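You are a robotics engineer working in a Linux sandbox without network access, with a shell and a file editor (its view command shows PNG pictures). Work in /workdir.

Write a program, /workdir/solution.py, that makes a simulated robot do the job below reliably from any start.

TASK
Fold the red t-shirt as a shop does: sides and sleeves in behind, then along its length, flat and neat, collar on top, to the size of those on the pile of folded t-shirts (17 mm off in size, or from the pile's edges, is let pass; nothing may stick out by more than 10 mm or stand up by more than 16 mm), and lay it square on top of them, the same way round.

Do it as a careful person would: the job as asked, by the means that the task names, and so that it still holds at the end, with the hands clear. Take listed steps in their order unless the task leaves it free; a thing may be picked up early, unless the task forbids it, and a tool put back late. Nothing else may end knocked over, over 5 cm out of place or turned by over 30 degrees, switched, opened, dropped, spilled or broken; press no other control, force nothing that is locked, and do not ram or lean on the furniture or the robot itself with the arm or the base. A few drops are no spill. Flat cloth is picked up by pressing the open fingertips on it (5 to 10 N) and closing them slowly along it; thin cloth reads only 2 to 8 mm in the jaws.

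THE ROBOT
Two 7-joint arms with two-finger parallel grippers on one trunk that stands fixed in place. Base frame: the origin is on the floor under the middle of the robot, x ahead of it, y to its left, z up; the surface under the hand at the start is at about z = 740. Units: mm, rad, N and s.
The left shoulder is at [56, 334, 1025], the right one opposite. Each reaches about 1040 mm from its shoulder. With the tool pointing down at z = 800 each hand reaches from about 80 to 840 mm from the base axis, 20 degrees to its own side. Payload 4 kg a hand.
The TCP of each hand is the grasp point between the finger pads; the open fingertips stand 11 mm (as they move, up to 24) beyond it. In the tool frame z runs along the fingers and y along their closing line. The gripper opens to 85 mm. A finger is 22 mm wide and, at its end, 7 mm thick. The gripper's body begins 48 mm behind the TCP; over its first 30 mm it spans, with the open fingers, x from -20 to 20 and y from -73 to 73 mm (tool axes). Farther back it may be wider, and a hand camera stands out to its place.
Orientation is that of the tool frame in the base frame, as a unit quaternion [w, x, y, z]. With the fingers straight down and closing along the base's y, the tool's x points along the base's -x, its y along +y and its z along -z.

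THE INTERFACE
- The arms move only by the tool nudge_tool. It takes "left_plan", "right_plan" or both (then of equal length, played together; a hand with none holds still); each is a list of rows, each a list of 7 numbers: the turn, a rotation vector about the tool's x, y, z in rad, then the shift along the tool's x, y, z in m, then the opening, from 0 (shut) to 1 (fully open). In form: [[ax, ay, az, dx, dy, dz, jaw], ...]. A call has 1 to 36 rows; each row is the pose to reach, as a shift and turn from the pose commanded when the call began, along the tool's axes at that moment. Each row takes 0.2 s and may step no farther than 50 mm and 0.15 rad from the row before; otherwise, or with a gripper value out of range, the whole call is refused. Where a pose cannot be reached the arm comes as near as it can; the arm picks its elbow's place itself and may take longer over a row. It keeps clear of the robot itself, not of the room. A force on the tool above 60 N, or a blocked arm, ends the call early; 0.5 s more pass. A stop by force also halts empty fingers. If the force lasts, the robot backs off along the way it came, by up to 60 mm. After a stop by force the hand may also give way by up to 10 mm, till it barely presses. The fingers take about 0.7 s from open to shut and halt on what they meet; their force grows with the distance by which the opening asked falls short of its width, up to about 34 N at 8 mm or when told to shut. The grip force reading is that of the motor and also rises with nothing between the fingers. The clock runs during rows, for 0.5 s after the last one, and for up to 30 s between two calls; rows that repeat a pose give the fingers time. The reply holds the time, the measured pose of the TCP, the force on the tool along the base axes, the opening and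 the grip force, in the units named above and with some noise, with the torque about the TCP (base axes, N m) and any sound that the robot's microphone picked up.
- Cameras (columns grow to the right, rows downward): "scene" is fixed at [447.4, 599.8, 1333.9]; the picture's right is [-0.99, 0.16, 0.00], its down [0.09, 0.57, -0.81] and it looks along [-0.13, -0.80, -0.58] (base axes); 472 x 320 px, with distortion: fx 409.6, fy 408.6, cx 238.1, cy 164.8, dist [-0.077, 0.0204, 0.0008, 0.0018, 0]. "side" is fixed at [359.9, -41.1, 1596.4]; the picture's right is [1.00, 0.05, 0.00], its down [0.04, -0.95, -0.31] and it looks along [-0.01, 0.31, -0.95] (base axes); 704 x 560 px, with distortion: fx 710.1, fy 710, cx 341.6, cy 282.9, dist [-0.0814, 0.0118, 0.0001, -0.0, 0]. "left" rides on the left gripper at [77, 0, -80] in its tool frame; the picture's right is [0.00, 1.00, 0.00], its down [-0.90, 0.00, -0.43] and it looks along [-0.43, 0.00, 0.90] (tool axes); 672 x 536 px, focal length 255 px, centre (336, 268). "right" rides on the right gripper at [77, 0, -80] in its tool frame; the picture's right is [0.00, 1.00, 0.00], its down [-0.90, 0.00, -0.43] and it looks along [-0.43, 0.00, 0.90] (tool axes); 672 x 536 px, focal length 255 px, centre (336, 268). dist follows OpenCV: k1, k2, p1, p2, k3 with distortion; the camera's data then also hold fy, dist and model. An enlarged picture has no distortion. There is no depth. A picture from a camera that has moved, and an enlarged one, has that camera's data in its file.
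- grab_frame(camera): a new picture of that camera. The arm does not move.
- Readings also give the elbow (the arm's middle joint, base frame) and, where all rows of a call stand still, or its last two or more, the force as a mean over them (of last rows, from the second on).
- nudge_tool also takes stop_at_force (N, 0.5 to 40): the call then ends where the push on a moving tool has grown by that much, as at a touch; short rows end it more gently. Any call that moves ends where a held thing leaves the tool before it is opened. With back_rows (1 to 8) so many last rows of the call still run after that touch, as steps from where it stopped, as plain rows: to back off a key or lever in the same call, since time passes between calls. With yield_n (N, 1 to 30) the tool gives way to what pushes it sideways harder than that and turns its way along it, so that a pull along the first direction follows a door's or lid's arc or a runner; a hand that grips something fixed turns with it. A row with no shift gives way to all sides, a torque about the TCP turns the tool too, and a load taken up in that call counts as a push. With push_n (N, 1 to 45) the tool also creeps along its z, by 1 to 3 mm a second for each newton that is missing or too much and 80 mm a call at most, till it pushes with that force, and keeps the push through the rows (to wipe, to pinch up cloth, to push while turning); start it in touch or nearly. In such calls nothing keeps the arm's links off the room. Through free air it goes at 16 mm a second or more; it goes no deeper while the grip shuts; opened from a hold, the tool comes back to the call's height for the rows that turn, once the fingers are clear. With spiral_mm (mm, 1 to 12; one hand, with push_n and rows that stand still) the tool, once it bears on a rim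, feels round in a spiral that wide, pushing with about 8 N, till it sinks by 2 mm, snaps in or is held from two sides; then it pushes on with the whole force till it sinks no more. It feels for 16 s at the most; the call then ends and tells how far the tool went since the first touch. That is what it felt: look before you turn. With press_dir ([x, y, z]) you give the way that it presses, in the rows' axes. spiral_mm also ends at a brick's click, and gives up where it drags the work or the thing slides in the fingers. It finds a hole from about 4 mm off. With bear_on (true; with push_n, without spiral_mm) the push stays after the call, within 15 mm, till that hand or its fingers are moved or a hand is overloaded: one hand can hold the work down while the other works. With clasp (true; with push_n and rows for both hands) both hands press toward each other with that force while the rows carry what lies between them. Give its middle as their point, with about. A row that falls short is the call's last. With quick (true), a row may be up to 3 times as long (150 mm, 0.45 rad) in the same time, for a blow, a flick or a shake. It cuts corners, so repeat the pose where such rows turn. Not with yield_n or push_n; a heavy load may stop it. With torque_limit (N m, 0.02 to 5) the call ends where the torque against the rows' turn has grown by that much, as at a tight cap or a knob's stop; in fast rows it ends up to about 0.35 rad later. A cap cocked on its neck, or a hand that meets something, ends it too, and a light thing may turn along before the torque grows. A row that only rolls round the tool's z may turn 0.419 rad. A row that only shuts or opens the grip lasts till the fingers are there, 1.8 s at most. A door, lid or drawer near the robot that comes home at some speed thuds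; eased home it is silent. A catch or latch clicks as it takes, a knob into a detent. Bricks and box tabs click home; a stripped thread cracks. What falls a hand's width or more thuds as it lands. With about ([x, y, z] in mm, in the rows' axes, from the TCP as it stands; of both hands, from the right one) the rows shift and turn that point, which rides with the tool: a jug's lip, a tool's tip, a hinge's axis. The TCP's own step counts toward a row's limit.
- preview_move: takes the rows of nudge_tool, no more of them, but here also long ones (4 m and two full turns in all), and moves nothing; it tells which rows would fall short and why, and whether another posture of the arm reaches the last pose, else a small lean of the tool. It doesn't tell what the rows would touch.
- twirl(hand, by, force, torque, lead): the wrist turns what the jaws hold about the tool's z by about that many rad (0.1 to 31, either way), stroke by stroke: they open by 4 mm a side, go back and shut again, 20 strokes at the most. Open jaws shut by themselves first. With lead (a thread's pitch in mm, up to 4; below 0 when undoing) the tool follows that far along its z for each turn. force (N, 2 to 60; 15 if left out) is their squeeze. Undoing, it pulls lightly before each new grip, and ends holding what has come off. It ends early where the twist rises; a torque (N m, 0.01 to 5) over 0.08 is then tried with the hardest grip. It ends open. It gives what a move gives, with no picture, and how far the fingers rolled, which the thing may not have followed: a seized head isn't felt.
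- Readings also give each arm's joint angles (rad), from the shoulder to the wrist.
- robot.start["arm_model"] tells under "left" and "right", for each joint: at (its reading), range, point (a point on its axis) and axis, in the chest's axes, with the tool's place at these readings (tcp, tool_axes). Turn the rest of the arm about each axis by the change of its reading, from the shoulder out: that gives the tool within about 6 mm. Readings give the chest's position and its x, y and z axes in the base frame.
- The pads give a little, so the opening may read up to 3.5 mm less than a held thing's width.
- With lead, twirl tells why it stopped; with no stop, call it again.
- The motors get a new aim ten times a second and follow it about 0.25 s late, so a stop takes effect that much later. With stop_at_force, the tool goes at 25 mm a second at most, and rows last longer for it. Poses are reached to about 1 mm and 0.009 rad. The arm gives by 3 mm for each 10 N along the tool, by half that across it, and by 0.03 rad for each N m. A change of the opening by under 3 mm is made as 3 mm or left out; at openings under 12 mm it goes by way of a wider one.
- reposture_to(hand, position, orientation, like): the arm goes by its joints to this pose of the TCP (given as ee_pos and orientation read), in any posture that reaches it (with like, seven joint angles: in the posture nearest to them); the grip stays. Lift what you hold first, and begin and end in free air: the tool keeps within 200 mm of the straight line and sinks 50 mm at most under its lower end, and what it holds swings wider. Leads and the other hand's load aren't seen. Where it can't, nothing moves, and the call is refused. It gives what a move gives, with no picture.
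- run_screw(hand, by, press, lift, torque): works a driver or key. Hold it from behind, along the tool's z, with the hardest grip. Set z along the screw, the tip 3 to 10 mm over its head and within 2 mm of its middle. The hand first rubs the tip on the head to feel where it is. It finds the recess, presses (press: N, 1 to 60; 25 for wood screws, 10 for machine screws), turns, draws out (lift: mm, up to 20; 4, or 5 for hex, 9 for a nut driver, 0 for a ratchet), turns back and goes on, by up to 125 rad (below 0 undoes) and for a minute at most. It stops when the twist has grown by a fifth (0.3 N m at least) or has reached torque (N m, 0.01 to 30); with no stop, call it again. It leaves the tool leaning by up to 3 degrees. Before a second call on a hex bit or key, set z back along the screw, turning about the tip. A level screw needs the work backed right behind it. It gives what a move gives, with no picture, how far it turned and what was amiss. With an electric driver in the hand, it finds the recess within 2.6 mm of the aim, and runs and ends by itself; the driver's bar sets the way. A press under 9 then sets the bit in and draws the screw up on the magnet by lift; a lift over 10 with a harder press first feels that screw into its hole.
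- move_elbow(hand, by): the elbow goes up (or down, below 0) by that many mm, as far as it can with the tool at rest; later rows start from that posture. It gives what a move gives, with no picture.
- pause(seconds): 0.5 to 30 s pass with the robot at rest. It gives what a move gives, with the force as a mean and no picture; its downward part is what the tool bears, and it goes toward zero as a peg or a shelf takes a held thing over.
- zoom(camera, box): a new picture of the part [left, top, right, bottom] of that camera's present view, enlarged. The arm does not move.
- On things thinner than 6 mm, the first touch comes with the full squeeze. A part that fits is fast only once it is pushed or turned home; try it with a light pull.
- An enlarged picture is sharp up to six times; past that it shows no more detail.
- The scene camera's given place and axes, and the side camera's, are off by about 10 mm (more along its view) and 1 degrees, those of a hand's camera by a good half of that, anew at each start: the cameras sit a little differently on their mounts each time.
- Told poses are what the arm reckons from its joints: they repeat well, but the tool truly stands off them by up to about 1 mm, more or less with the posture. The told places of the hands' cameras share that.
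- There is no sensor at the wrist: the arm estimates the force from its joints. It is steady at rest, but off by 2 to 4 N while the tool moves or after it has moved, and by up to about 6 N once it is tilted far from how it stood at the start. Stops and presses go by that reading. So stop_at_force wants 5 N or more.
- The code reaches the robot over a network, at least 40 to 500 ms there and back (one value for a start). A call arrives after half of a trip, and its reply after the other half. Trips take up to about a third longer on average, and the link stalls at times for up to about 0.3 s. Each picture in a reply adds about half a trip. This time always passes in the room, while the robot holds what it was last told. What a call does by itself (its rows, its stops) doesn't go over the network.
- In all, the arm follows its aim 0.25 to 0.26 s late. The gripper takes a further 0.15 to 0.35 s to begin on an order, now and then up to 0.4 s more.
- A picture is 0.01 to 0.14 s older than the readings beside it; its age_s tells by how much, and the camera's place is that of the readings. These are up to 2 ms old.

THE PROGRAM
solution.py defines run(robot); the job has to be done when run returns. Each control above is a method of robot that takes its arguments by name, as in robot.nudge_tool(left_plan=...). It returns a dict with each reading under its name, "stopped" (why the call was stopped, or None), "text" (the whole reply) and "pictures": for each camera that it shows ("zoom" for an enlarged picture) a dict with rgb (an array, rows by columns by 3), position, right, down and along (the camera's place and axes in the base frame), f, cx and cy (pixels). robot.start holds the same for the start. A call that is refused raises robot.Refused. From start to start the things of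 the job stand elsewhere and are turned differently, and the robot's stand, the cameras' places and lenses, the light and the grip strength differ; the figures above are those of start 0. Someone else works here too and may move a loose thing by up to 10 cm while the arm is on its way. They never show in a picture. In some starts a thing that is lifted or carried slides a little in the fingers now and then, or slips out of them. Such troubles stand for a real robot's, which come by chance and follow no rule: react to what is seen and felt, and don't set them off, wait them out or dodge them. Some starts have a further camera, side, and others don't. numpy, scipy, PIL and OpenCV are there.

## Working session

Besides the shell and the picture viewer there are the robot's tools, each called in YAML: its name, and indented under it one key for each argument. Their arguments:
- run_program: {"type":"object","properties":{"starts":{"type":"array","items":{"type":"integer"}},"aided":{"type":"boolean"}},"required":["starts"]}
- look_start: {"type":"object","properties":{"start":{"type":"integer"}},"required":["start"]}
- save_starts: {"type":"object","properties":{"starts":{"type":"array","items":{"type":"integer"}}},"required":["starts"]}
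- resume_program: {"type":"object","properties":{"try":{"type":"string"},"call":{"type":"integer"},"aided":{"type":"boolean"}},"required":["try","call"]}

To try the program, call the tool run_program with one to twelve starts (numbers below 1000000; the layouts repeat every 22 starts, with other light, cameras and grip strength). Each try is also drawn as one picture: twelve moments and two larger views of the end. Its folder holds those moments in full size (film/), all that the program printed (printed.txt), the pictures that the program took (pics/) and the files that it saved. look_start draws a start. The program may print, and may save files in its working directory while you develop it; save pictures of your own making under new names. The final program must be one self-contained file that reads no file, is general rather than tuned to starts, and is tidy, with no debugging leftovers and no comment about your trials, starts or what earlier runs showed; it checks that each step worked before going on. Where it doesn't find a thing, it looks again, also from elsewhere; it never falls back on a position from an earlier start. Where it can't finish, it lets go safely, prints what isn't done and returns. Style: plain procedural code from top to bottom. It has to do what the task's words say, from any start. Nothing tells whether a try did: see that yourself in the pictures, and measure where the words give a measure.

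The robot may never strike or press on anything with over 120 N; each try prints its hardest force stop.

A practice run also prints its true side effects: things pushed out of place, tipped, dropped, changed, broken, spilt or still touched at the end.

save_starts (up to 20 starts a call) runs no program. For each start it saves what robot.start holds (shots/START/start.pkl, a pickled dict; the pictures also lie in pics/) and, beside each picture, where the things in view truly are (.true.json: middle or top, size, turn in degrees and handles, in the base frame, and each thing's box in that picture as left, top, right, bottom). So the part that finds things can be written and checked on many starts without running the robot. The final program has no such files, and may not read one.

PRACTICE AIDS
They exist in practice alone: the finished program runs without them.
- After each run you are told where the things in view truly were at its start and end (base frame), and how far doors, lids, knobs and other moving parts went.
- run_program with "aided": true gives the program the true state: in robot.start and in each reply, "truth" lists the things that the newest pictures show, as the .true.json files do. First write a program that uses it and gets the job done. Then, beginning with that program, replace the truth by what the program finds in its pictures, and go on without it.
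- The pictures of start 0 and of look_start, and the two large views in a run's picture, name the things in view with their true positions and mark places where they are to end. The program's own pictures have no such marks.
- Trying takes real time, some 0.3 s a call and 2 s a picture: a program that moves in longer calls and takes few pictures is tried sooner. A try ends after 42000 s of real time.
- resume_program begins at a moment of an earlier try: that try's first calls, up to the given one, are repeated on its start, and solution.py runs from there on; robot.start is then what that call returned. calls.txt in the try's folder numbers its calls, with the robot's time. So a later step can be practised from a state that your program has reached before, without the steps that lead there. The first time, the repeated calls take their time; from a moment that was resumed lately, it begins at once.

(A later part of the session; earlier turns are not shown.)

```bash
cd /workdir && cat ed.py && cat mk.sh && wc -l src/*.py dev/hooks.py && cat src/c_shapes.py
```

```text
def sub(f,a,b,c=1):
    s=open(f).read(); assert a in s,(f,a); open(f,'w').write(s.replace(a,b,c))
def cut(f,a,b,new):
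    s=open(f).read(); i=s.index(a); j=s.index(b,i) if b else len(s); open(f,'w').write(s[:i]+new+s[j:])
A,B,C,D,E,F,G=('src/'+n for n in ('a_motion.py','b_vision.py','c_shapes.py','d_look.py','e_cloth.py','f_fold.py','g_pile.py'))
H='dev/hooks.py'
#!/bin/bash
cat src/[a-z]_*.py dev/hooks.py ${1:+dev/$1.py} > solution.py; python3 -m py_compile solution.py; date
  242 src/a_motion.py
  103 src/b_vision.py
  140 src/c_shapes.py
   89 src/d_look.py
  297 src/e_cloth.py
   99 src/f_fold.py
  138 src/g_pile.py
   64 dev/hooks.py
 1172 total
def table_edges(picture, pile_y):
    """The table's near, far and left edge: the first long straight changes of colour."""
    image, corner = top_view(picture, (600, pile_y + 650), 500, 0)
    shade = np.log(balanced(image) + 0.1)

    def first_edge(band, start, way):
        change = abs(np.median(band[:, 12:] - band[:, :-12], axis=0)).max(1)[start - 6::way]
        reach = np.argmax(np.append(change[:-1], 1) > 0.08)
        return start + way * (reach + np.argmax(change[reach:reach + 30]))

    near, far = (first_edge(shade[80:560], 480, way) for way in (-1, 1))
    left = first_edge(shade[:, near + 120:far - 40].swapaxes(0, 1), 300, 1)
    return corner[0] + near, corner[0] + far, corner[1] + left


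def red_shirt(picture, middle, half, height):
    """What a picture shows of the red shirt: outline, seams, and how much of its print."""
    image, corner = top_view(picture, middle, half, height)
    red, green, blue = cv2.split(balanced(image))
    on_table = corner[1] + np.arange(len(image))[:, None] < world.left + 90
    cloth = (red > 1.5 * green + 0.02) & (red > 1.5 * blue) & (green < 1.6 * blue + 0.03) & on_table
    pink = (red > 1.12 * green) & (green > 0.85) & (red > 1.15) & (blue > 0.85 * green) & on_table
    pink = cv2.morphologyEx(pink.astype(np.uint8), cv2.MORPH_OPEN, np.ones((7, 7), np.uint8)) > 0
    patch, outline = largest_patch(cloth | pink)
    if patch is None:
        return None
    seams = cv2.morphologyEx(np.log(red + 0.05), cv2.MORPH_BLACKHAT, np.ones((13, 13), np.uint8))
    return SimpleNamespace(outline=evenly(outline + corner, 2), area=float(patch.sum()), corner=corner,
                           seams=seams * (cloth & ~pink), printed=float((pink * patch).sum()), image=image)


# ---------------------------------------------------------------- outlines

def evenly(loop, spacing):
    """Points at even steps round a closed line."""
    loop = np.vstack([loop, loop[:1]])
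    length = np.append(0, np.cumsum(np.linalg.norm(np.diff(loop, axis=0), axis=1)))
    marks = np.arange(0, length[-1], spacing)
    return np.c_[np.interp(marks, length, loop[:, 0]), np.interp(marks, length, loop[:, 1])]


def inward_normals(loop, span):
    along = np.roll(loop, -span, 0) - np.roll(loop, span, 0)
    return along[:, ::-1] * [-1, 1] / np.maximum(np.linalg.norm(along, axis=1, keepdims=True), 1e-9)


def frame(degrees):
    """Rows: the direction and the one to the left of it."""
    return np.array([toward(degrees), toward(degrees + 90)])


def corners_of(shirt):
    """The outline's convex corners in order, each with the spot to pinch and the way in."""
    outline = shirt.outline
    before, after = outline - np.roll(outline, 14, 0), np.roll(outline, -14, 0) - outline
    turn = nearest_turn(heading(after.T) - heading(before.T), 0, 360)
    rivals = np.max([np.roll(turn, k) for k in range(-18, 19) if k], axis=0)
    inward = inward_normals(outline, 14)
    return [SimpleNamespace(index=i, turn=turn[i], tip=outline[i], inward=inward[i],
                            spot=outline[i] + 17 * inward[i])
            for i in np.flatnonzero((turn > 35) & (turn >= rivals) & (turn != np.roll(turn, 1)))]


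def stitched_share(shirt, first, last):
    """How much of the outline from one index to another has a hem's stitching beside it."""
    count = len(shirt.outline)
    run = np.arange(first, first + (last - first) % count) % count
    depths = np.arange(5, 25)[:, None]
    spots = shirt.outline[run, None] + depths * inward_normals(shirt.outline, 6)[run, None] - shirt.corner
    strip = cv2.remap(shirt.seams, spots.astype(np.float32), None, cv2.INTER_LINEAR)
    strip = cv2.blur(strip, (1, 13))
    return float(np.mean(strip[:, 3:-3].max(1) - strip.min(1) > 0.065))


def stitched_edge(shirt, corners, shortest, longest):
    """The two corners with the plainest straight, stitched edge of such a length between them, or None."""
    best, best_share = None, 0.55
    for a in corners:
        for b in corners:
            if not shortest < np.linalg.norm(b.tip - a.tip) < longest or min(a.turn, b.turn) < 50:
                continue
            edge = np.roll(shirt.outline, -a.index, 0)[:(b.index - a.index) % len(shirt.outline)]
            if abs((edge - a.tip) @ toward(heading(b.tip - a.tip) + 90)).max() < 0.09 * longest:
                share = stitched_share(shirt, a.index, b.index)
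                if share > best_share:
                    best, best_share = (a, b), share
    return best


def fit_pattern(outline, pattern, angles):
    """Origin and angle at which most of a pattern's edge lies on the outline."""
    edge = evenly(pattern, 6)
    edge_normals, normals = inward_normals(edge, 1), inward_normals(outline, 4)
    best = (-1, None, None)
    for angle in angles:
        i, j = np.nonzero(edge_normals @ frame(angle) @ normals[::3].T > np.cos(np.radians(14)))
        cells = np.round((outline[::3][j] - edge[i] @ frame(angle)) / 8).astype(int) + 200
        voted = np.unique(np.c_[i, cells] @ [160000, 400, 1]) % 160000
        votes = cv2.GaussianBlur(np.bincount(voted, minlength=160000).reshape(400, 400).astype(np.float32), (3, 3), 0)
        if votes.max() > best[0]:
            best = (votes.max(), 8.0 * (np.array(divmod(votes.argmax(), 400)) - 200), angle)
    _, origin, angle = best
    tree = cKDTree(np.c_[outline, 20 * normals])
    for _ in range(12):
        arms = edge @ frame(angle)
        gap, nearest = tree.query(np.c_[origin + arms, 20 * edge_normals @ frame(angle)])
        normal, weight = normals[nearest], 1 / (1 + (gap / 8) ** 2)
        slopes = np.c_[normal, np.radians(arms[:, 0] * normal[:, 1] - arms[:, 1] * normal[:, 0])]
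        miss = np.sum((outline[nearest] - origin - arms) * normal, axis=1)
        change = np.linalg.lstsq(slopes * weight[:, None], miss * weight, rcond=None)[0]
        origin, angle = origin + change[:2], angle + change[2]
    return origin, nearest_turn(angle, -90, 360)


def reach_at(local, axis, sign, at, band=8):
    """How far an outline reaches along +-axis where its other coordinate is about `at`."""
    return np.max(sign * local[abs(local[:, 1 - axis] - at) < band, axis], initial=-1000)


def folded_shape(outline, collar_near=None):
    """Middle, collar direction and size of a folded shirt; the fold's end is the straight one."""
    (x, y), sides, angle = cv2.minAreaRect(outline.astype(np.float32))

    def unevenness(way):
        local = (outline - (x, y)) @ frame(way).T
        return np.ptp([reach_at(local, 0, 1, at, 3) + reach_at(local, 0, 1, -at, 3) for at in range(0, 76, 5)])

    if collar_near is None:
        collar_near = max(angle + 90 * (sides[1] > sides[0]) + np.array([0, 180]), key=unevenness)
    angle = nearest_turn(angle, collar_near, 90)
    local = (outline - (x, y)) @ frame(angle).T
    marks = np.arange(-80, 71, 10)
    spine = [(reach_at(local, 1, 1, at) - reach_at(local, 1, -1, at)) / 2 for at in marks]
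    angle = nearest_turn(angle + np.degrees(np.polyfit(marks, spine, 1)[0]), 0, 360)
    local = outline @ frame(angle).T
    middle = (local.min(0) + local.max(0)) / 2
    return SimpleNamespace(middle=middle @ frame(angle), angle=angle, axes=frame(angle),
                           size=np.ptp(local, axis=0), local=local - middle, outline=outline)
```

```bash
cd /workdir && cat src/f_fold.py src/g_pile.py
```

```text
# ---------------------------------------------------------------- folding

def fold_over(travels, way, height, end_leans):
    """Swing the pinched edge over in an arc, each hand by its travel, its fingers trailing at the end."""
    paths = {}
    for hand, travel, end_lean in zip(HANDS, travels, end_leans):
        start = world.at[hand]
        paths[hand] = [waypoint(start[XY] + travel * (1 - np.cos(np.pi * share)) / 2 * way,
                                start[HEIGHT] + 0.36 * travel * np.sin(np.pi * share) + height * share,
                                start[YAW], start[LEAN] - end_lean * share ** 0.5 * way)
                       for share in (*np.linspace(0, 1, 13)[1:], 1)]
    carry(paths)


def fold_side(shirt, sign, creases):
    """Fold a side with its sleeve onto the back; creases: how far out the fold lies at sleeve and hem."""
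    inward = -sign * shirt.axes[1]
    levels = {"left": SLEEVE_LEVEL, "right": reach_at(shirt.local, 0, 1, sign * (BODY_HALF - 20)) - 20}
    spots, travels = {}, []
    for hand, crease in zip(HANDS, creases):
        out = reach_at(shirt.local, 1, sign, levels[hand], 3) - 11
        yaw = nearest_turn(shirt.angle, -90 * SIDE[hand], 180)
        spots[hand] = waypoint(shirt.origin + np.array([levels[hand], sign * out]) @ shirt.axes, 0, yaw, jaw=0.37)
        travels.append(2 * (out - crease - FOLD_ALLOWANCE))
    pinch(spots, dict.fromkeys(HANDS, inward))
    fold_over(travels, inward, 12, (35, 35))
    release({'left': [*inward, (0.6, 0.25, 0.25)[world.variant]], 'right': [*inward, 1.0]})


def fold_sides(shirt):
    """Fold both sides in, the second to the pile's width from the first; gives the strip."""
    widths = world.pile.size[1] - np.array([7, 15])
    fold_side(shirt, 1, widths / 2 - 4)
    shirt = flat_pose(find_shirt(world.place, 280, 6), shirt.angle + np.arange(-12, 13, 3))
    first = np.array([reach_at(shirt.local, 1, 1, level) for level in (SLEEVE_LEVEL, SHIRT_LENGTH - 30)])
    world.log("first", first)
    if abs(first - widths / 2).max() > 25:
        raise Setback("the first side isn't folded straight")
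    fold_side(shirt, -1, widths - first)
    strip = find_shirt(world.place, 260, 8)
    strip.local = (strip.outline - shirt.origin) @ shirt.axes.T
    levels = np.arange(50, 411, 20)
    sides = np.array([[reach_at(strip.local, 1, sign, level) for level in levels] for sign in (1, -1)])
    world.log("sides", sides[:, ::2].round(), sides.sum(0)[::2].round())
    if abs(sides.sum(0) - world.pile.size[1]).max() > 30:
        raise Setback("the sides aren't folded to the pile's width")
    slope, offset = np.polyfit(levels, (sides[0] - sides[1]) / 2, 1)
    strip.origin, strip.axes = shirt.origin + offset * shirt.axes[1], frame(shirt.angle + np.degrees(slope))
    strip.local = (strip.outline - strip.origin) @ strip.axes.T
    return strip


def find_packet(middle, collar_near, base=0.0):
    shirt = find_shirt(middle, 180, base + 9)
    packet = folded_shape(shirt.outline, collar_near)
    packet.printed = shirt.printed
    return packet


def fault_of(packet, leeway):
    """What is amiss with the folded shirt's own shape, or None."""
    if packet.printed < 2500:
        return "its front isn't on top"
    if abs(packet.size - world.pile.size).max() > leeway:
        return f"it measures {packet.size.round()} mm, the pile {world.pile.size.round()}"
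    for axis, sign in ((1, 1), (1, -1), (0, -1)):
        edge = np.median([reach_at(packet.local, axis, sign, at) for at in range(-70, 71, 10)])
        if packet.size[axis] / 2 - edge > 10:
            return "a part of it sticks out"
    return None


def pat(spots, yaw, base):
    """Press the folded shirt down with the right hand's fingertips at each of these spots."""
    path = []
    for xy in spots:
        low = waypoint(xy, base + 5, yaw, jaw=0.3)
        path += [changed(low, 44), changed(low, 10), low, changed(low, 20), changed(low, 44)]
    move({"right": changed(path[0], 60)})
    move({"right": path})


def fold_length(strip):
    """Fold the shoulders over onto the hem, so that the collar lies on top; gives the packet."""
    collar, hem = strip.local[:, 0].min(), strip.local[:, 0].max()
    if world.variant == 2:
        pat(strip.origin + [[110, 40], [110, 0], [110, -40], [150, -20], [150, 20]] @ strip.axes, heading(strip.axes[1]), 0)
    edges = [sign * (reach_at(strip.local, 1, sign, collar + 45) - 17) for sign in (1, -1)]
    pinch_edge(*(strip.origin + np.array([collar + 33, edge]) @ strip.axes for edge in edges), strip.axes[0],
               [(0, 6)] * 2)
    fold_over([2 * world.pile.size[0] - LENGTH_ALLOWANCE] * 2, strip.axes[0], 20, (0, 25))
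    release(dict.fromkeys(HANDS, [*strip.axes[0], 0.6]))
    packet = find_packet(strip.origin + (hem - 90) * strip.axes[0], heading(strip.axes[0]))
    fault = fault_of(packet, 17)
    if fault:
        world.log("FAULT", fault)
    return packet


# ---------------------------------------------------------------- laying it on the pile

def left_slant(pile_middle):
    """The least slant with which the left hand reaches its side of a pile lying there, or None."""
    across = world.pile.angle + 90
    slants = [(ahead, inward) for ahead in range(22, 51, 3) for inward in range(8, 54, 3)]
    tip = np.array([*(pile_middle + [HOLD_AHEAD, 65] @ world.pile.axes), TABLE_Z + PILE_HEIGHT + 40])
    for slant in sorted(slants, key=lambda slant: slant[0] + 1.5 * slant[1]):
        if reachable("left", tip, slanted("left", across, slant, -90)):
            return slant
    return None


def slide_pile(middle, distance):
    """Slide the pile to its left (below 0: right), the open right hand against its lowest shirt."""
    way = np.sign(distance) * world.pile.axes[1]
    touch = waypoint(middle - (world.pile.size[1] / 2 + 10) * way, 12, world.pile.angle - 90 * np.sign(distance),
                     25 * way, 1.0)
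    before, there = changed(touch, shift=-30 * way), changed(touch, shift=abs(distance) * way)
    move({"right": [changed(before, 130), before, there, changed(there, 20, -30 * way)]}, [45, 20, 12, 20])


def carry_packet(packet):
    """Take the packet by its sides near the collar, and draw it onto the pile with its fold trailing."""
    pile, slant = world.pile, left_slant(world.pile.middle)
    if slant is None:
        raise Setback("the pile lies out of the left hand's reach")
    first, last = np.array([(slant[0], 8), (0, 16)]), np.array([slant, (0, 16)])
    world.log("slants", last[0])
    places = np.array([[HOLD_AHEAD, sign * (reach_at(packet.local, 1, sign, HOLD_AHEAD, 12) - 13)]
                       for sign in (1, -1)])
    pinch_sides(*(packet.middle + places @ packet.axes), -1, first, 11)
    middle, across, span = held_pair()
    end, final, _ = pair_of(*(pile.middle + places @ pile.axes))
    start = end - 145 * pile.axes[0]
    carry(both([abreast(middle + (start - middle) * share, PILE_HEIGHT + 160, across + (final - across) * share,
                        span, first + (last - first) * share ** 2) for share in np.linspace(0, 1, 10)]), 30)
    path = [abreast(end - short * pile.axes[0], PILE_HEIGHT + height, final, span, last)
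            for short, height in ((25, 40), (0, 9))]
    path[-1]["left"][HEIGHT] += slant[1] / 6
    carry(both(path), 15)
    release({hand: [*SIDE[hand] * pile.axes[1], 0.7] for hand in HANDS}, 0.35)


def bump_on(packet):
    """The spot where the packet on the pile stands up from the rest of its top, or None."""
    pictures = []
    for aside in (70, -70):
        move({"right": viewpoint(packet.middle + (-40, aside), 330, 0, 15)})
        pictures.append(close_up(packet.middle, 160, PILE_HEIGHT + 20))
    heights, corner = relief(pictures, packet.middle, 150, PILE_HEIGHT - 10)
    inner = cv2.fillPoly(np.zeros_like(heights), [(packet.outline - corner).astype(np.int32)], 1)
    heights = cv2.erode(heights * inner, np.ones((13, 13), np.uint8))
    world.log("relief", np.count_nonzero(heights), np.median(heights[heights > 0]) - 10, int(heights.max()) - 10)
    if np.count_nonzero(heights) < 5000 or heights.max() - np.median(heights[heights > 0]) < 13:
        return None
    return corner + cv2.minMaxLoc(cv2.blur(heights, (15, 15)))[3]


def settle():
    """Pat the packet flat on the pile; gives what is still amiss with it, or None."""
    pile = world.pile
    packet = find_packet(pile.middle, pile.angle, PILE_HEIGHT)
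    if abs(packet.size - pile.size).max() > 35 or np.linalg.norm(packet.middle - pile.middle) > 30:
        return "it came apart on the way to the pile"
    grid = [[ahead, out * (-1) ** row] for row, ahead in enumerate((0, 40, 75, -45, -90)) for out in (-66, 0, 66)]
    spots = packet.middle + grid @ packet.axes
    for _ in range(3):
        pat(spots, packet.angle, PILE_HEIGHT)
        packet = find_packet(pile.middle, pile.angle, PILE_HEIGHT)
        bump = bump_on(packet)
        if bump is None:
            break
        spots = bump + np.outer((0, -22, 22), packet.axes[0])
    else:
        return "a part of it stands up"
    edges = (packet.outline - pile.middle) @ pile.axes.T
    if abs(np.array([-edges.min(0), edges.max(0)]) - pile.size / 2).max() > 14 or packet.pile_showing:
        return "it doesn't lie square on the pile"
    return fault_of(packet, 15)


def lay_on_pile(packet):
    """Lay the packet on the pile, sliding that nearer first if both hands can't reach it."""
    find_pile(world.pile.middle)
    pile = world.pile
    if left_slant(pile.middle) is None:
        nearer = next((way for way in range(20, 300, 20) if left_slant(pile.middle + way * pile.axes[1])), 300)
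        world.pile_home = pile.middle if world.pile_home is None else world.pile_home
        slide_pile(pile.middle, nearer + 50)
        find_pile(pile.middle + (nearer + 50) * pile.axes[1])
    carry_packet(find_packet(packet.middle, packet.angle))


def slide_pile_home(covered):
    """Slide the pile back to where it was found; it is seen by the red shirt if that covers it."""
    middle = world.pile.middle
    for _ in range(3):
        slide_pile(middle, (world.pile_home - middle) @ world.pile.axes[1])
        top = (find_packet(world.pile_home, world.pile.angle, PILE_HEIGHT) if covered
               else find(pile_in, world.pile_home, 170, PILE_HEIGHT, "the pile"))
        middle = top.middle
        if np.linalg.norm(middle - world.pile_home) < 35:
            return
    raise Setback("the pile isn't back in its place")


# ---------------------------------------------------------------- the job

def fold_and_stack():
    """Try the whole job a few times over; gives what was amiss the last time, or None."""
    for _ in range(ATTEMPTS):
        try:
            lay_on_pile(fold_length(fold_sides(spread_out())))
            fault = settle()
        except (Setback, world.robot.Refused) as setback:
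            fault = str(setback)
            let_go()
        if fault is None:
            break
        print("Not right yet:", fault)
    return fault


def run(robot):
    world.robot, world.reading = robot, robot.start
    world.at = {hand: measured_waypoint(hand, 0, 1.0) for hand in HANDS}
    world.correction, world.far, world.left, world.pile_home = np.zeros(6), np.inf, np.inf, None
    try:
        survey()
        fault = fold_and_stack()
        print(f"Not done: the red shirt isn't folded on the pile as it should be: {fault}" if fault
              else "The red shirt lies folded on the pile.")
        if world.pile_home is not None:
            slide_pile_home(covered=fault is None)
    except (Setback, robot.Refused) as setback:
        print("Not done:", setback)
    stand_back(HANDS)
```

```bash
cd /workdir && cat dev/hooks.py sm.py
```

```text
# ================================================================ dev hooks
import time as _time, sys as _sys, traceback as _tb, pickle as _pk
np.set_printoptions(precision=1, suppress=True, linewidth=200)
_T0=_time.time()
def _log(*a): print('[%s %.0fs r%.0f]'%(getattr(world,'calls',0),world.reading['time_s'],_time.time()-_T0),*[round(x,1) if isinstance(x,float) else (x.round(1).tolist() if isinstance(x,np.ndarray) else x) for x in a])
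world.log=_log
class _Spy:
    def __init__(s,r): s._r=r; s.start=r.start; s.Refused=r.Refused; world.calls=0; s.saved={}
    def __getattr__(s,n):
        def f(**k):
            r=getattr(s._r,n)(**k); world.calls+=1
            if n=='nudge_tool':
                ex=[l[:200] for l in r['text'].split('\n') if not l.strip().startswith(('left_','right_','chest','time_s','stops so far','left joints','right joints'))]
                if ex: _log('  NOTE',ex,r['left_ee_pos'],r['right_ee_pos'],np.array(r['left_joint angles']),np.array(r['right_joint angles']))
                F=max(np.linalg.norm(r[h+'_ft_force']) for h in HANDS)
                if F>20: _log('  FORCE',r['left_ft_force'],r['right_ft_force'])
            if n=='zoom':
                s.saved[world.calls]={k:v for k,v in vars(world).items() if k not in('robot','reading','log','peek')}; s.saved[world.calls]['at']=dict(world.at)
                _pk.dump(s.saved,open('world.pkl','wb'))
                for t in r.get('truth',[]):
                    if 'red' in t['name'] and hasattr(world,'place'): _log('  truth',np.array(t['own_corners']).astype(int).tolist(),t['neck'],'open',t['lies_open'],'top',t['top_z'],'corners',np.array(t['corners']).astype(int)[:,:2].tolist())
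            return r
        return f
def _wrap(name,after=None):
    g=globals()[name]
    def f(*a,**k):
        if after is None: _log(name)
        r=g(*a,**k)
        if after: _log(' ',name,*after(r,*a))
        return r
    globals()[name]=f
for _n in 'draw_out spread_by_tip lay_by_hem lay_by_shoulders turn_over fold_length lay_on_pile'.split(): _wrap(_n)
_wrap('pinch',lambda r,sp,*a:[(h[0],sp[h][:2].round().tolist(),world.reading[h+'_gripper_width'],world.reading[h+'_ft_force'][2]) for h in sp])
_wrap('camera_correction',lambda r,*a:[world.dbg[0],np.round(world.dbg[1:],2).tolist()])
_wrap('find_pile',lambda r,*a:[world.pile.middle,float(world.pile.angle),world.pile.size,world.place,float(world.near),float(world.far),float(world.left)])
_wrap('edges_in_place',lambda r,s:[bool(r[0]),bool(r[1]),'area',s.area,'print',s.printed,s.origin,float(s.angle),[int(reach_at(s.local,1,g,SLEEVE_LEVEL)) for g in(1,-1)]])
_PILES=[[531.0, -301.0, 25.0], [638.0, -524.0, 21.0], [587.0, -322.0, -2.0], [441.0, -292.0, -18.0], [576.0, -537.0, 27.0], [540.0, -384.0, -24.0], [529.0, -536.0, 14.0], [638.0, -275.0, -24.0], [386.0, -342.0, 17.0], [580.0, -483.0, -20.0], [449.0, -464.0, 1.0], [676.0, -420.0, 22.0], [465.0, -430.0, 32.0], [545.0, -408.0, -23.0], [497.0, -727.0, -25.0], [611.0, -383.0, 22.0], [664.0, -405.0, -2.0], [537.0, -431.0, -7.0], [636.0, -457.0, 11.0], [566.0, -488.0, 7.0], [526.0, -443.0, -16.0], [572.0, -369.0, 9.0]]
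def _fp(r,*a):
    o=[r.middle,float(r.angle),r.size,'w',[int(reach_at(r.local,1,1,t)+reach_at(r.local,1,-1,t)) for t in(-95,0,80)]]
    if len(a)>2 and a[2]:
        P=_PILES[world.layout]; l=(r.outline-P[:2])@frame(P[2]).T; o+=['vs true pile',l.min(0),l.max(0),float(r.angle-P[2])]
    return o
_wrap('find_packet',_fp)
def _sv(r):
    world.layout=int(np.argmin(np.linalg.norm(np.array(_PILES)[:,:2]-world.pile.middle,axis=1))); world.variant=world.layout%2
    P=_PILES[world.layout]; return ['layout',world.layout,'variant',world.variant,'err',world.pile.middle-P[:2],float(world.pile.angle-P[2])]
_wrap('survey',_sv)
_pinch=pinch
def pinch(spots,*a):
    try: _pinch(spots,*a)
    except Setback: _log('  pinch failed',{h:s.round().tolist() for h,s in spots.items()}); raise
def _peek(half=190,drop=60):
    c=world.robot.start['pictures'].get('scene') or world.robot.grab_frame(camera='scene')['pictures']['scene']; p=(np.array(world.reading['left_ee_pos'])+world.reading['right_ee_pos'])/2-[0,0,drop]-c['position']
    d=p@c['along']; u=np.array([p@c['right'],p@c['down']])*c['f']/d+[c['cx'],c['cy']]; r=half*c['f']/d
    try: world.robot.zoom(camera='scene',box=np.clip(np.r_[u-r,u+r],0,list(c['rgb'].shape[1::-1])*2).astype(int).tolist())
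    except Exception as e: print('peek',e)
world.peek=_peek
_run=run
def run(robot):
    try: _run(_Spy(robot))
    except Exception: _tb.print_exc(file=_sys.stdout)
    print("\n"*3000)
# sm.py RUNGLOB : one-line step summary per try
import sys,glob,re
for d in sorted(glob.glob('runs/'+sys.argv[1]),key=lambda s:int(re.findall(r'\d+',s)[-1])):
    o=[]; top=''
    for l in open(d+'/printed.txt'):
        l=l.strip(); m=re.match(r'\[(\d+) (\d+)s r(\d+)\]\s+(.*)',l); c,t=(m[1],m[4]) if m else ('',l)
        t=re.sub(r'(\d)\.\d+',r'\1',t).replace(', ',',')
        k=t.split(' ')[0]
        if not t: continue
        if k=='survey': o.append('L%s v%s'%(t.split()[2],t.split()[4]))
        elif k in('draw_out','spread_by_tip','lay_by_hem','lay_by_shoulders','turn_over'): o.append({'draw_out':'D','spread_by_tip':'T','lay_by_hem':'H','lay_by_shoulders':'S','turn_over':'X'}[k]+c)
        elif k=='NOTE': o.append('!meet' if 'other arm' in t else '!block' if 'blocked' in t else '!left' if 'left the' in t or 'leaves' in t else '!'+t[7:70])
        elif k=='truth': top=re.search(r'top (\d+)',t)[1]
        elif k=='first': o.append('first'+c+t[6:])
        elif k=='sides': w=eval(t[6:].replace('] [','],['));o.append('strip%s %d+%d..%d+%d'%(c,w[0][0][0],w[0][1][0],w[0][0][-1],w[0][1][-1]))
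        elif k=='find_packet': p=t.split(' '); o.append('P%s%s^%s'%(c,p[3],top)+(' vs'+''.join(p[9:]) if len(p)>8 else ''))
        elif k in('pinch','edges_in_place','camera_correction','find_pile','fold_length','lay_on_pile') and 'failed' not in t: pass
        elif l.startswith(('File','~','^')): pass
        else: o.append('<'+t[:int(sys.argv[2]) if len(sys.argv)>2 else 60].replace('Taking hold anew: ','')+'>')
    oo=[x for i,x in enumerate(o) if i==0 or x!=o[i-1]]
    print(d.split('start')[-1]+':',' '.join(oo)[:1100])
```

```bash
cd /workdir && cat src/a_motion.py src/b_vision.py
```

```text
"""Spread the red t-shirt out, fold it as a shop does and lay it on the pile."""
import re
from contextlib import suppress
from types import SimpleNamespace

import cv2
import numpy as np
from scipy.optimize import least_squares
from scipy.spatial import cKDTree
from scipy.spatial.transform import Rotation

TABLE_Z = 740.0
HANDS = ("left", "right")
SIDE = {"left": 1, "right": -1}
SHOULDER = {hand: np.array([58.0, 332.0 * SIDE[hand], 1025.0]) for hand in HANDS}
UPPER_ARM, FOREARM = 421.0, 314.0
WRIST_TO_TIP, TCP_TO_TIP = 334.0, 24.0
# Outermost points of a hand, in its tool frame from the fingertips.
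HAND_HULL = np.array([[100, 25, -100], [100, -25, -100], [-85, 25, -100], [-85, -25, -100],
                      [0, 68, -65], [0, -68, -65], [0, 0, -340.0]])

PILE_HEIGHT, PILE_ROUNDING = 42.0, 3.0
# The flat shirt as (distance down from the neck, distance across from its middle).
SHIRT_LENGTH, BODY_HALF = 433.0, 157.0
HALF_SHIRT = np.array([[14, 0], [11, 28], [0, 52], [12, 60], [36, 125], [100, 249], [186, 199],
                       [174, BODY_HALF], [SHIRT_LENGTH, BODY_HALF]])
FLAT_SHIRT = np.vstack([HALF_SHIRT * [1, -1], HALF_SHIRT[:0:-1]])
SLEEVE_LEVEL = 125.0
LAY_ANGLE = -85.0
HOLD_AHEAD = 52.0
ATTEMPTS = 5
UP = (0, 0, 1)
UPRIGHT = ((0, 0), (0, 0))
# Cloth that the bend of a fold and the pinch take up.
FOLD_ALLOWANCE, LENGTH_ALLOWANCE = 16.0, 82.0

# A way point is [x, y, height of the fingertips over the table, yaw, lean x, lean y, jaw].
XY, HEIGHT, YAW, LEAN, JAW = slice(0, 2), 2, 3, slice(4, 6), 6

world = SimpleNamespace()


class Setback(Exception):
    """A step did not work; the hands let go and the shirt is looked at afresh."""


# ---------------------------------------------------------------- geometry

def unit(vector):
    return np.asarray(vector, float) / max(np.linalg.norm(vector), 1e-9)


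def heading(vector):
    return np.degrees(np.arctan2(vector[1], vector[0]))


def toward(degrees):
    return np.array([np.cos(np.radians(degrees)), np.sin(np.radians(degrees))])


def nearest_turn(degrees, wanted, period):
    return degrees + period * np.round((wanted - degrees) / period)


# ---------------------------------------------------------------- moving the arms

def waypoint(xy, height, yaw=0.0, lean=(0, 0), jaw=0.0):
    return np.array([xy[0], xy[1], height, yaw, lean[0], lean[1], jaw], float)


def changed(point, up=0.0, shift=(0, 0), jaw=None):
    return waypoint(point[XY] + shift, point[HEIGHT] + up, point[YAW], point[LEAN],
                    point[JAW] if jaw is None else jaw)


def parted(hand, point):
    """A way point with the wrist swung to its own side, the more the higher, clear of the other arm."""
    lean = point[LEAN] - (0, SIDE[hand] * min(point[HEIGHT] / 7, 20))
    return waypoint(point[XY], point[HEIGHT], point[YAW], lean, point[JAW])


def tool_rotation(yaw, lean):
    """Fingers down with the camera toward yaw, then swung by |lean| degrees toward lean."""
    swing = Rotation.from_rotvec(np.radians([lean[1], -lean[0], 0]))
    return swing * Rotation.from_euler("xz", [180, yaw], degrees=True)


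def measured_pose(hand):
    w, x, y, z = world.reading[hand + "_orientation"]
    return np.array(world.reading[hand + "_ee_pos"], float), Rotation.from_quat([x, y, z, w])


def attitude(rotation, yaw_near):
    """A tool rotation as its yaw and lean."""
    along = rotation.apply([0, 0, 1])
    lean = np.degrees(np.arccos(min(1.0, -along[2]))) * unit(along[:2])
    yaw = heading((tool_rotation(0, lean) * tool_rotation(0, (0, 0))).inv().apply(rotation.apply([1, 0, 0])))
    return nearest_turn(yaw, yaw_near, 360), lean


def measured_waypoint(hand, yaw_near, jaw):
    position, rotation = measured_pose(hand)
    tip = position + rotation.apply([0, 0, TCP_TO_TIP])
    return waypoint(tip, tip[2] - TABLE_Z, *attitude(rotation, yaw_near), jaw)


def reachable(hand, tip, rotation):
    """Whether the arm, elbow up, takes this pose with the hand clear of the wall."""
    along = rotation.apply([0, 0, 1])
    wrist = tip - WRIST_TO_TIP * along - SHOULDER[hand]
    distance = np.linalg.norm(wrist)
    if not 285 < distance < 710 or np.hypot(*wrist[:2]) < 215:
        return False
    if tip[0] + rotation.apply(HAND_HULL)[:, 0].max() > world.far - 15:
        return False
    out = wrist / distance
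    bend = np.arccos((distance ** 2 + FOREARM ** 2 - UPPER_ARM ** 2) / (2 * distance * FOREARM))
    forearm = out * np.cos(bend) - unit([0, 0, 1] - out * out[2]) * np.sin(bend)
    return forearm @ along > np.cos(np.radians(105))


def tool_pose(hand, point):
    """TCP pose of a way point, leaning further to or from the shoulder only as reach demands."""
    tip = np.array([*point[XY], TABLE_Z + point[HEIGHT]])
    out = unit(point[XY] - SHOULDER[hand][:2])
    for extra in sorted(range(-50, 86), key=abs):
        rotation = tool_rotation(point[YAW], point[LEAN] + extra * out)
        if reachable(hand, tip, rotation):
            return tip - rotation.apply([0, 0, TCP_TO_TIP]), rotation
    raise Setback(f"the {hand} hand can't reach {tip.round()}")


def rows_along(paths, steps):
    """Cut the hands' paths into equally many rows of (position, rotation, jaw)."""
    rows = {hand: [] for hand in paths}
    for leg, step in enumerate(steps):
        count, excess = 0, 2.0
        while excess > 1:
            count = max(count + 1, int(count * excess))
            if count > 90:
                raise Setback("no smooth way there")
            cut = {}
            for hand, path in paths.items():
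                points = np.linspace(path[leg - 1] if leg else world.at[hand], path[leg], count + 1)
                cut[hand] = [(*tool_pose(hand, point), point[JAW]) for point in points]
            excess = max(max(np.linalg.norm(b[0] - a[0]) / step, (a[1].inv() * b[1]).magnitude() / 0.13)
                         for poses in cut.values() for a, b in zip(poses, poses[1:]))
        for hand in paths:
            rows[hand] += cut[hand][1:]
    return rows


def plans_from_here(rows):
    """Rows as nudge_tool takes them, led in from where the hands truly are."""
    plans = {}
    for hand, poses in rows.items():
        position, rotation = measured_pose(hand)
        back = rotation.inv()
        plans[hand] = np.array([[*(back * r).as_rotvec(), *back.apply(p - position) / 1000, jaw]
                                for p, r, jaw in poses])
    lead = int(max(max(np.linalg.norm(plan[0, :3]) / 0.148, np.linalg.norm(plan[0, 3:6]) / 0.049)
                   for plan in plans.values()))
    shares = np.ones((lead, 7))
    shares[:, :6] = np.arange(1, lead + 1)[:, None] / (lead + 1)
    return {hand + "_plan": np.vstack([shares * plan[0], plan])[:36].tolist() for hand, plan in plans.items()}, lead


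def move(paths, step=45):
    """Take one hand or both along way points; step is mm a row, one number or one for each leg."""
    paths = {hand: np.atleast_2d(path) for hand, path in paths.items()}
    steps = np.broadcast_to(step, max(map(len, paths.values())))
    rows = rows_along(paths, steps)
    hitches = 0
    while any(rows.values()):
        plans, lead = plans_from_here(rows)
        world.reading = world.robot.nudge_tool(**plans)
        stopped = world.reading["stopped"]
        short = re.search(r"out of reach.*?row (\d+)", world.reading["text"])
        hitches += bool(short)
        if stopped or hitches > 2:
            for hand, path in paths.items():
                jaw = world.reading[hand + "_gripper_width"] / 85
                world.at[hand] = measured_waypoint(hand, (world.at[hand][YAW] + path[-1][YAW]) / 2,
                                                   min(jaw, 1.0) if jaw > 0.2 else 0.0)
            raise Setback(stopped or "an arm fell short")
        if short:
            raise_elbows()
        done = max(0, (int(short[1]) - 1 if short else 36) - lead)
        rows = {hand: poses[done:] for hand, poses in rows.items()}
    for hand, path in paths.items():
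        world.at[hand] = path[-1].copy()


def raise_elbows():
    for hand in HANDS:
        try:
            world.reading = world.robot.move_elbow(hand=hand, by=200)
        except world.robot.Refused:
            continue


def reposture(hand, point):
    """Go to a way point with the elbow up and all rolling joints mid-range."""
    position, rotation = tool_pose(hand, point)
    along = rotation.apply([0, 0, 1])
    wrist = position - (WRIST_TO_TIP - TCP_TO_TIP) * along - SHOULDER[hand]
    distance, bearing = np.linalg.norm(wrist), np.radians(heading(wrist))
    elbow = np.arccos((distance ** 2 - UPPER_ARM ** 2 - FOREARM ** 2) / (2 * UPPER_ARM * FOREARM))
    shoulder = (np.arccos(wrist[2] / distance)
                - np.arccos((distance ** 2 + UPPER_ARM ** 2 - FOREARM ** 2) / (2 * distance * UPPER_ARM)))
    like = np.array([-SIDE[hand] * bearing, shoulder, 0, elbow, 0, np.arccos(along[2]) - shoulder - elbow,
                     SIDE[hand] * (bearing - np.radians(point[YAW]))])
    world.reading = world.robot.reposture_to(hand=hand, position=position.tolist(), like=like.tolist(),
                                             orientation=np.roll(rotation.as_quat(), 1).tolist())
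    world.at[hand] = point.copy()


def untwist(hand, point):
    """Bring an arm whose elbow has wandered back to its working posture, if there is a way."""
    joints = world.reading[hand + "_joint angles"]
    if abs(joints[2]) + abs(joints[4]) < 1.0 and joints[5] > 0:
        return
    for via in (point, parked(hand)):
        try:
            reposture(hand, via)
        except world.robot.Refused:
            world.log("refused", hand, joints)
            continue
        move({hand: point})
        return


def risen(hand):
    """The way point over a hand's present one at which it is clear of all that lies on the table."""
    point = world.at[hand]
    return point if point[HEIGHT] >= 130 else parted(hand, changed(point, 130 - point[HEIGHT]))


def parked(hand):
    return waypoint((400, 380 * SIDE[hand]), 260, jaw=world.at[hand][JAW])


# ---------------------------------------------------------------- pictures

def camera_pose(picture, correction):
    """Place and axes (as columns) of the right hand's camera, put right by a turn and a shift."""
    axes = np.array([picture["right"], picture["down"], picture["along"]], float).T
    return picture["position"] + axes @ correction[3:], axes @ Rotation.from_rotvec(correction[:3]).as_matrix()


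def pixels_of(picture, points):
    place, axes = camera_pose(picture, world.correction)
    seen = (points - place) @ axes
    return picture["f"] * seen[..., :2] / np.maximum(seen[..., 2:], 1) + [picture["cx"], picture["cy"]]


def top_view(picture, middle, half, height):
    """The picture laid on a level plane, 1 mm a pixel: pixel (column, row) lies at corner + (x, y)."""
    corner = np.round(np.subtract(middle, half))
    size = np.broadcast_to(2 * np.asarray(half), 2)
    x, y = np.meshgrid(corner[0] + np.arange(size[0]), corner[1] + np.arange(size[1]))
    pixels = pixels_of(picture, np.dstack([x, y, np.full(x.shape, TABLE_Z + height)]))
    return cv2.remap(picture["rgb"], (pixels - 0.5).astype(np.float32), None, cv2.INTER_LINEAR), corner


def balanced(image):
    """Colours as multiples of the grey table's."""
    colours = image[::4, ::4].reshape(-1, 3).astype(np.float32)
    greys = colours[(colours.min(1) > 35) & (colours.max(1) < 1.55 * colours.min(1))]
    table = np.median(greys, axis=0) if len(greys) else np.float32(128)
    return cv2.GaussianBlur(image.astype(np.float32), (0, 0), 1.0) / table


def largest_patch(mask):
    """The largest patch of a mask, with its holes filled, and its outline, anticlockwise."""
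    mask = cv2.morphologyEx(mask.astype(np.uint8), cv2.MORPH_OPEN, np.ones((3, 3), np.uint8))
    outline = max(cv2.findContours(mask, cv2.RETR_EXTERNAL, cv2.CHAIN_APPROX_NONE)[0],
                  key=cv2.contourArea, default=None)
    if outline is None or cv2.contourArea(outline) < 4000:
        return None, None
    patch = cv2.drawContours(np.zeros_like(mask), [outline], 0, 1, -1)
    return patch, outline[::int(np.sign(cv2.contourArea(outline, True))), 0].astype(float)


def is_teal(red, green, blue):
    return (green > 1.35 * red + 0.02) & (blue > 1.25 * red) & (green > 0.9 * blue)


def pile_in(picture, middle, half):
    """The shape of the teal shirt on top of the pile, or None."""
    image, corner = top_view(picture, middle, half, PILE_HEIGHT - 15)
    _, outline = largest_patch(is_teal(*cv2.split(balanced(image))))
    return None if outline is None else folded_shape(outline + corner - PILE_ROUNDING * inward_normals(outline, 8))


def relief(pictures, middle, half, base):
    """Heights over a base from two views, 1 mm a pixel and 0 where the views don't agree."""
    heights, likeness = np.arange(0, 60, 2.0), []
    for height in heights:
        weaves = []
        for picture in pictures:
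            image, corner = top_view(picture, middle, half, base + height)
            shade = np.log(image[..., 0].astype(np.float32) + 8)
            weave = cv2.GaussianBlur(shade, (0, 0), 0.7) - cv2.GaussianBlur(shade, (0, 0), 3)
            weaves.append(weave / np.sqrt(cv2.GaussianBlur(weave ** 2, (0, 0), 4) + 1e-6))
        likeness.append(cv2.GaussianBlur(weaves[0] * weaves[1], (0, 0), 6))
    sure = np.max(likeness, axis=0) - np.median(likeness, axis=0) > 0.4
    return cv2.medianBlur((heights[np.argmax(likeness, axis=0)] * sure).astype(np.uint8), 9), corner


def camera_correction(pictures, middle):
    """The camera's error on its mount: what makes the rays to like spots in all pictures meet."""
    sift = cv2.SIFT_create(nfeatures=2500, contrastThreshold=0.004)
    spots = []
    for picture in pictures:
        image, corner = top_view(picture, middle, 220, 30)
        seen = cv2.erode((image.max(2) > 0).astype(np.uint8), np.ones((15, 15), np.uint8))
        keys, looks = sift.detectAndCompute(image.max(2), seen)
        xy = corner + [key.pt for key in keys]
        place, axes = camera_pose(picture, world.correction)
        spots.append((xy, looks, (np.c_[xy, np.full(len(xy), TABLE_Z + 30)] - place) @ axes))
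    pairs = []
    for a in range(len(pictures)):
        for b in range(a):
            matches = cv2.BFMatcher().knnMatch(spots[a][1], spots[b][1], k=2)
            i, j = np.array([(m.queryIdx, m.trainIdx) for m, rival in matches
                             if m.distance < 0.8 * rival.distance], int).reshape(-1, 2).T
            close = np.linalg.norm(spots[a][0][i] - spots[b][0][j], axis=1) < 45
            pairs.append((a, b, spots[a][2][i[close]], spots[b][2][j[close]]))
    usual = np.array([0.01, 0.01, 0.01, 5, 5, 5])

    def misses(share):
        cameras = [camera_pose(picture, share * usual) for picture in pictures]
        gaps = [0.2 * share]
        for a, b, rays_a, rays_b in pairs:
            normal = np.cross(rays_a @ cameras[a][1].T, rays_b @ cameras[b][1].T)
            gaps.append(normal @ (cameras[a][0] - cameras[b][0]) / np.linalg.norm(normal, axis=1))
        return np.concatenate(gaps)

    rough = least_squares(misses, np.zeros(6), loss="soft_l1", f_scale=1.0)
    fit = least_squares(misses, rough.x, loss="cauchy", f_scale=0.7)
    world.dbg = ([len(p[2]) for p in pairs], np.median(abs(misses(np.zeros(6)))), np.median(abs(fit.fun)))
    return fit.x * usual if len(fit.fun) > 60 and np.median(abs(fit.fun)) < 1.2 else None
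```

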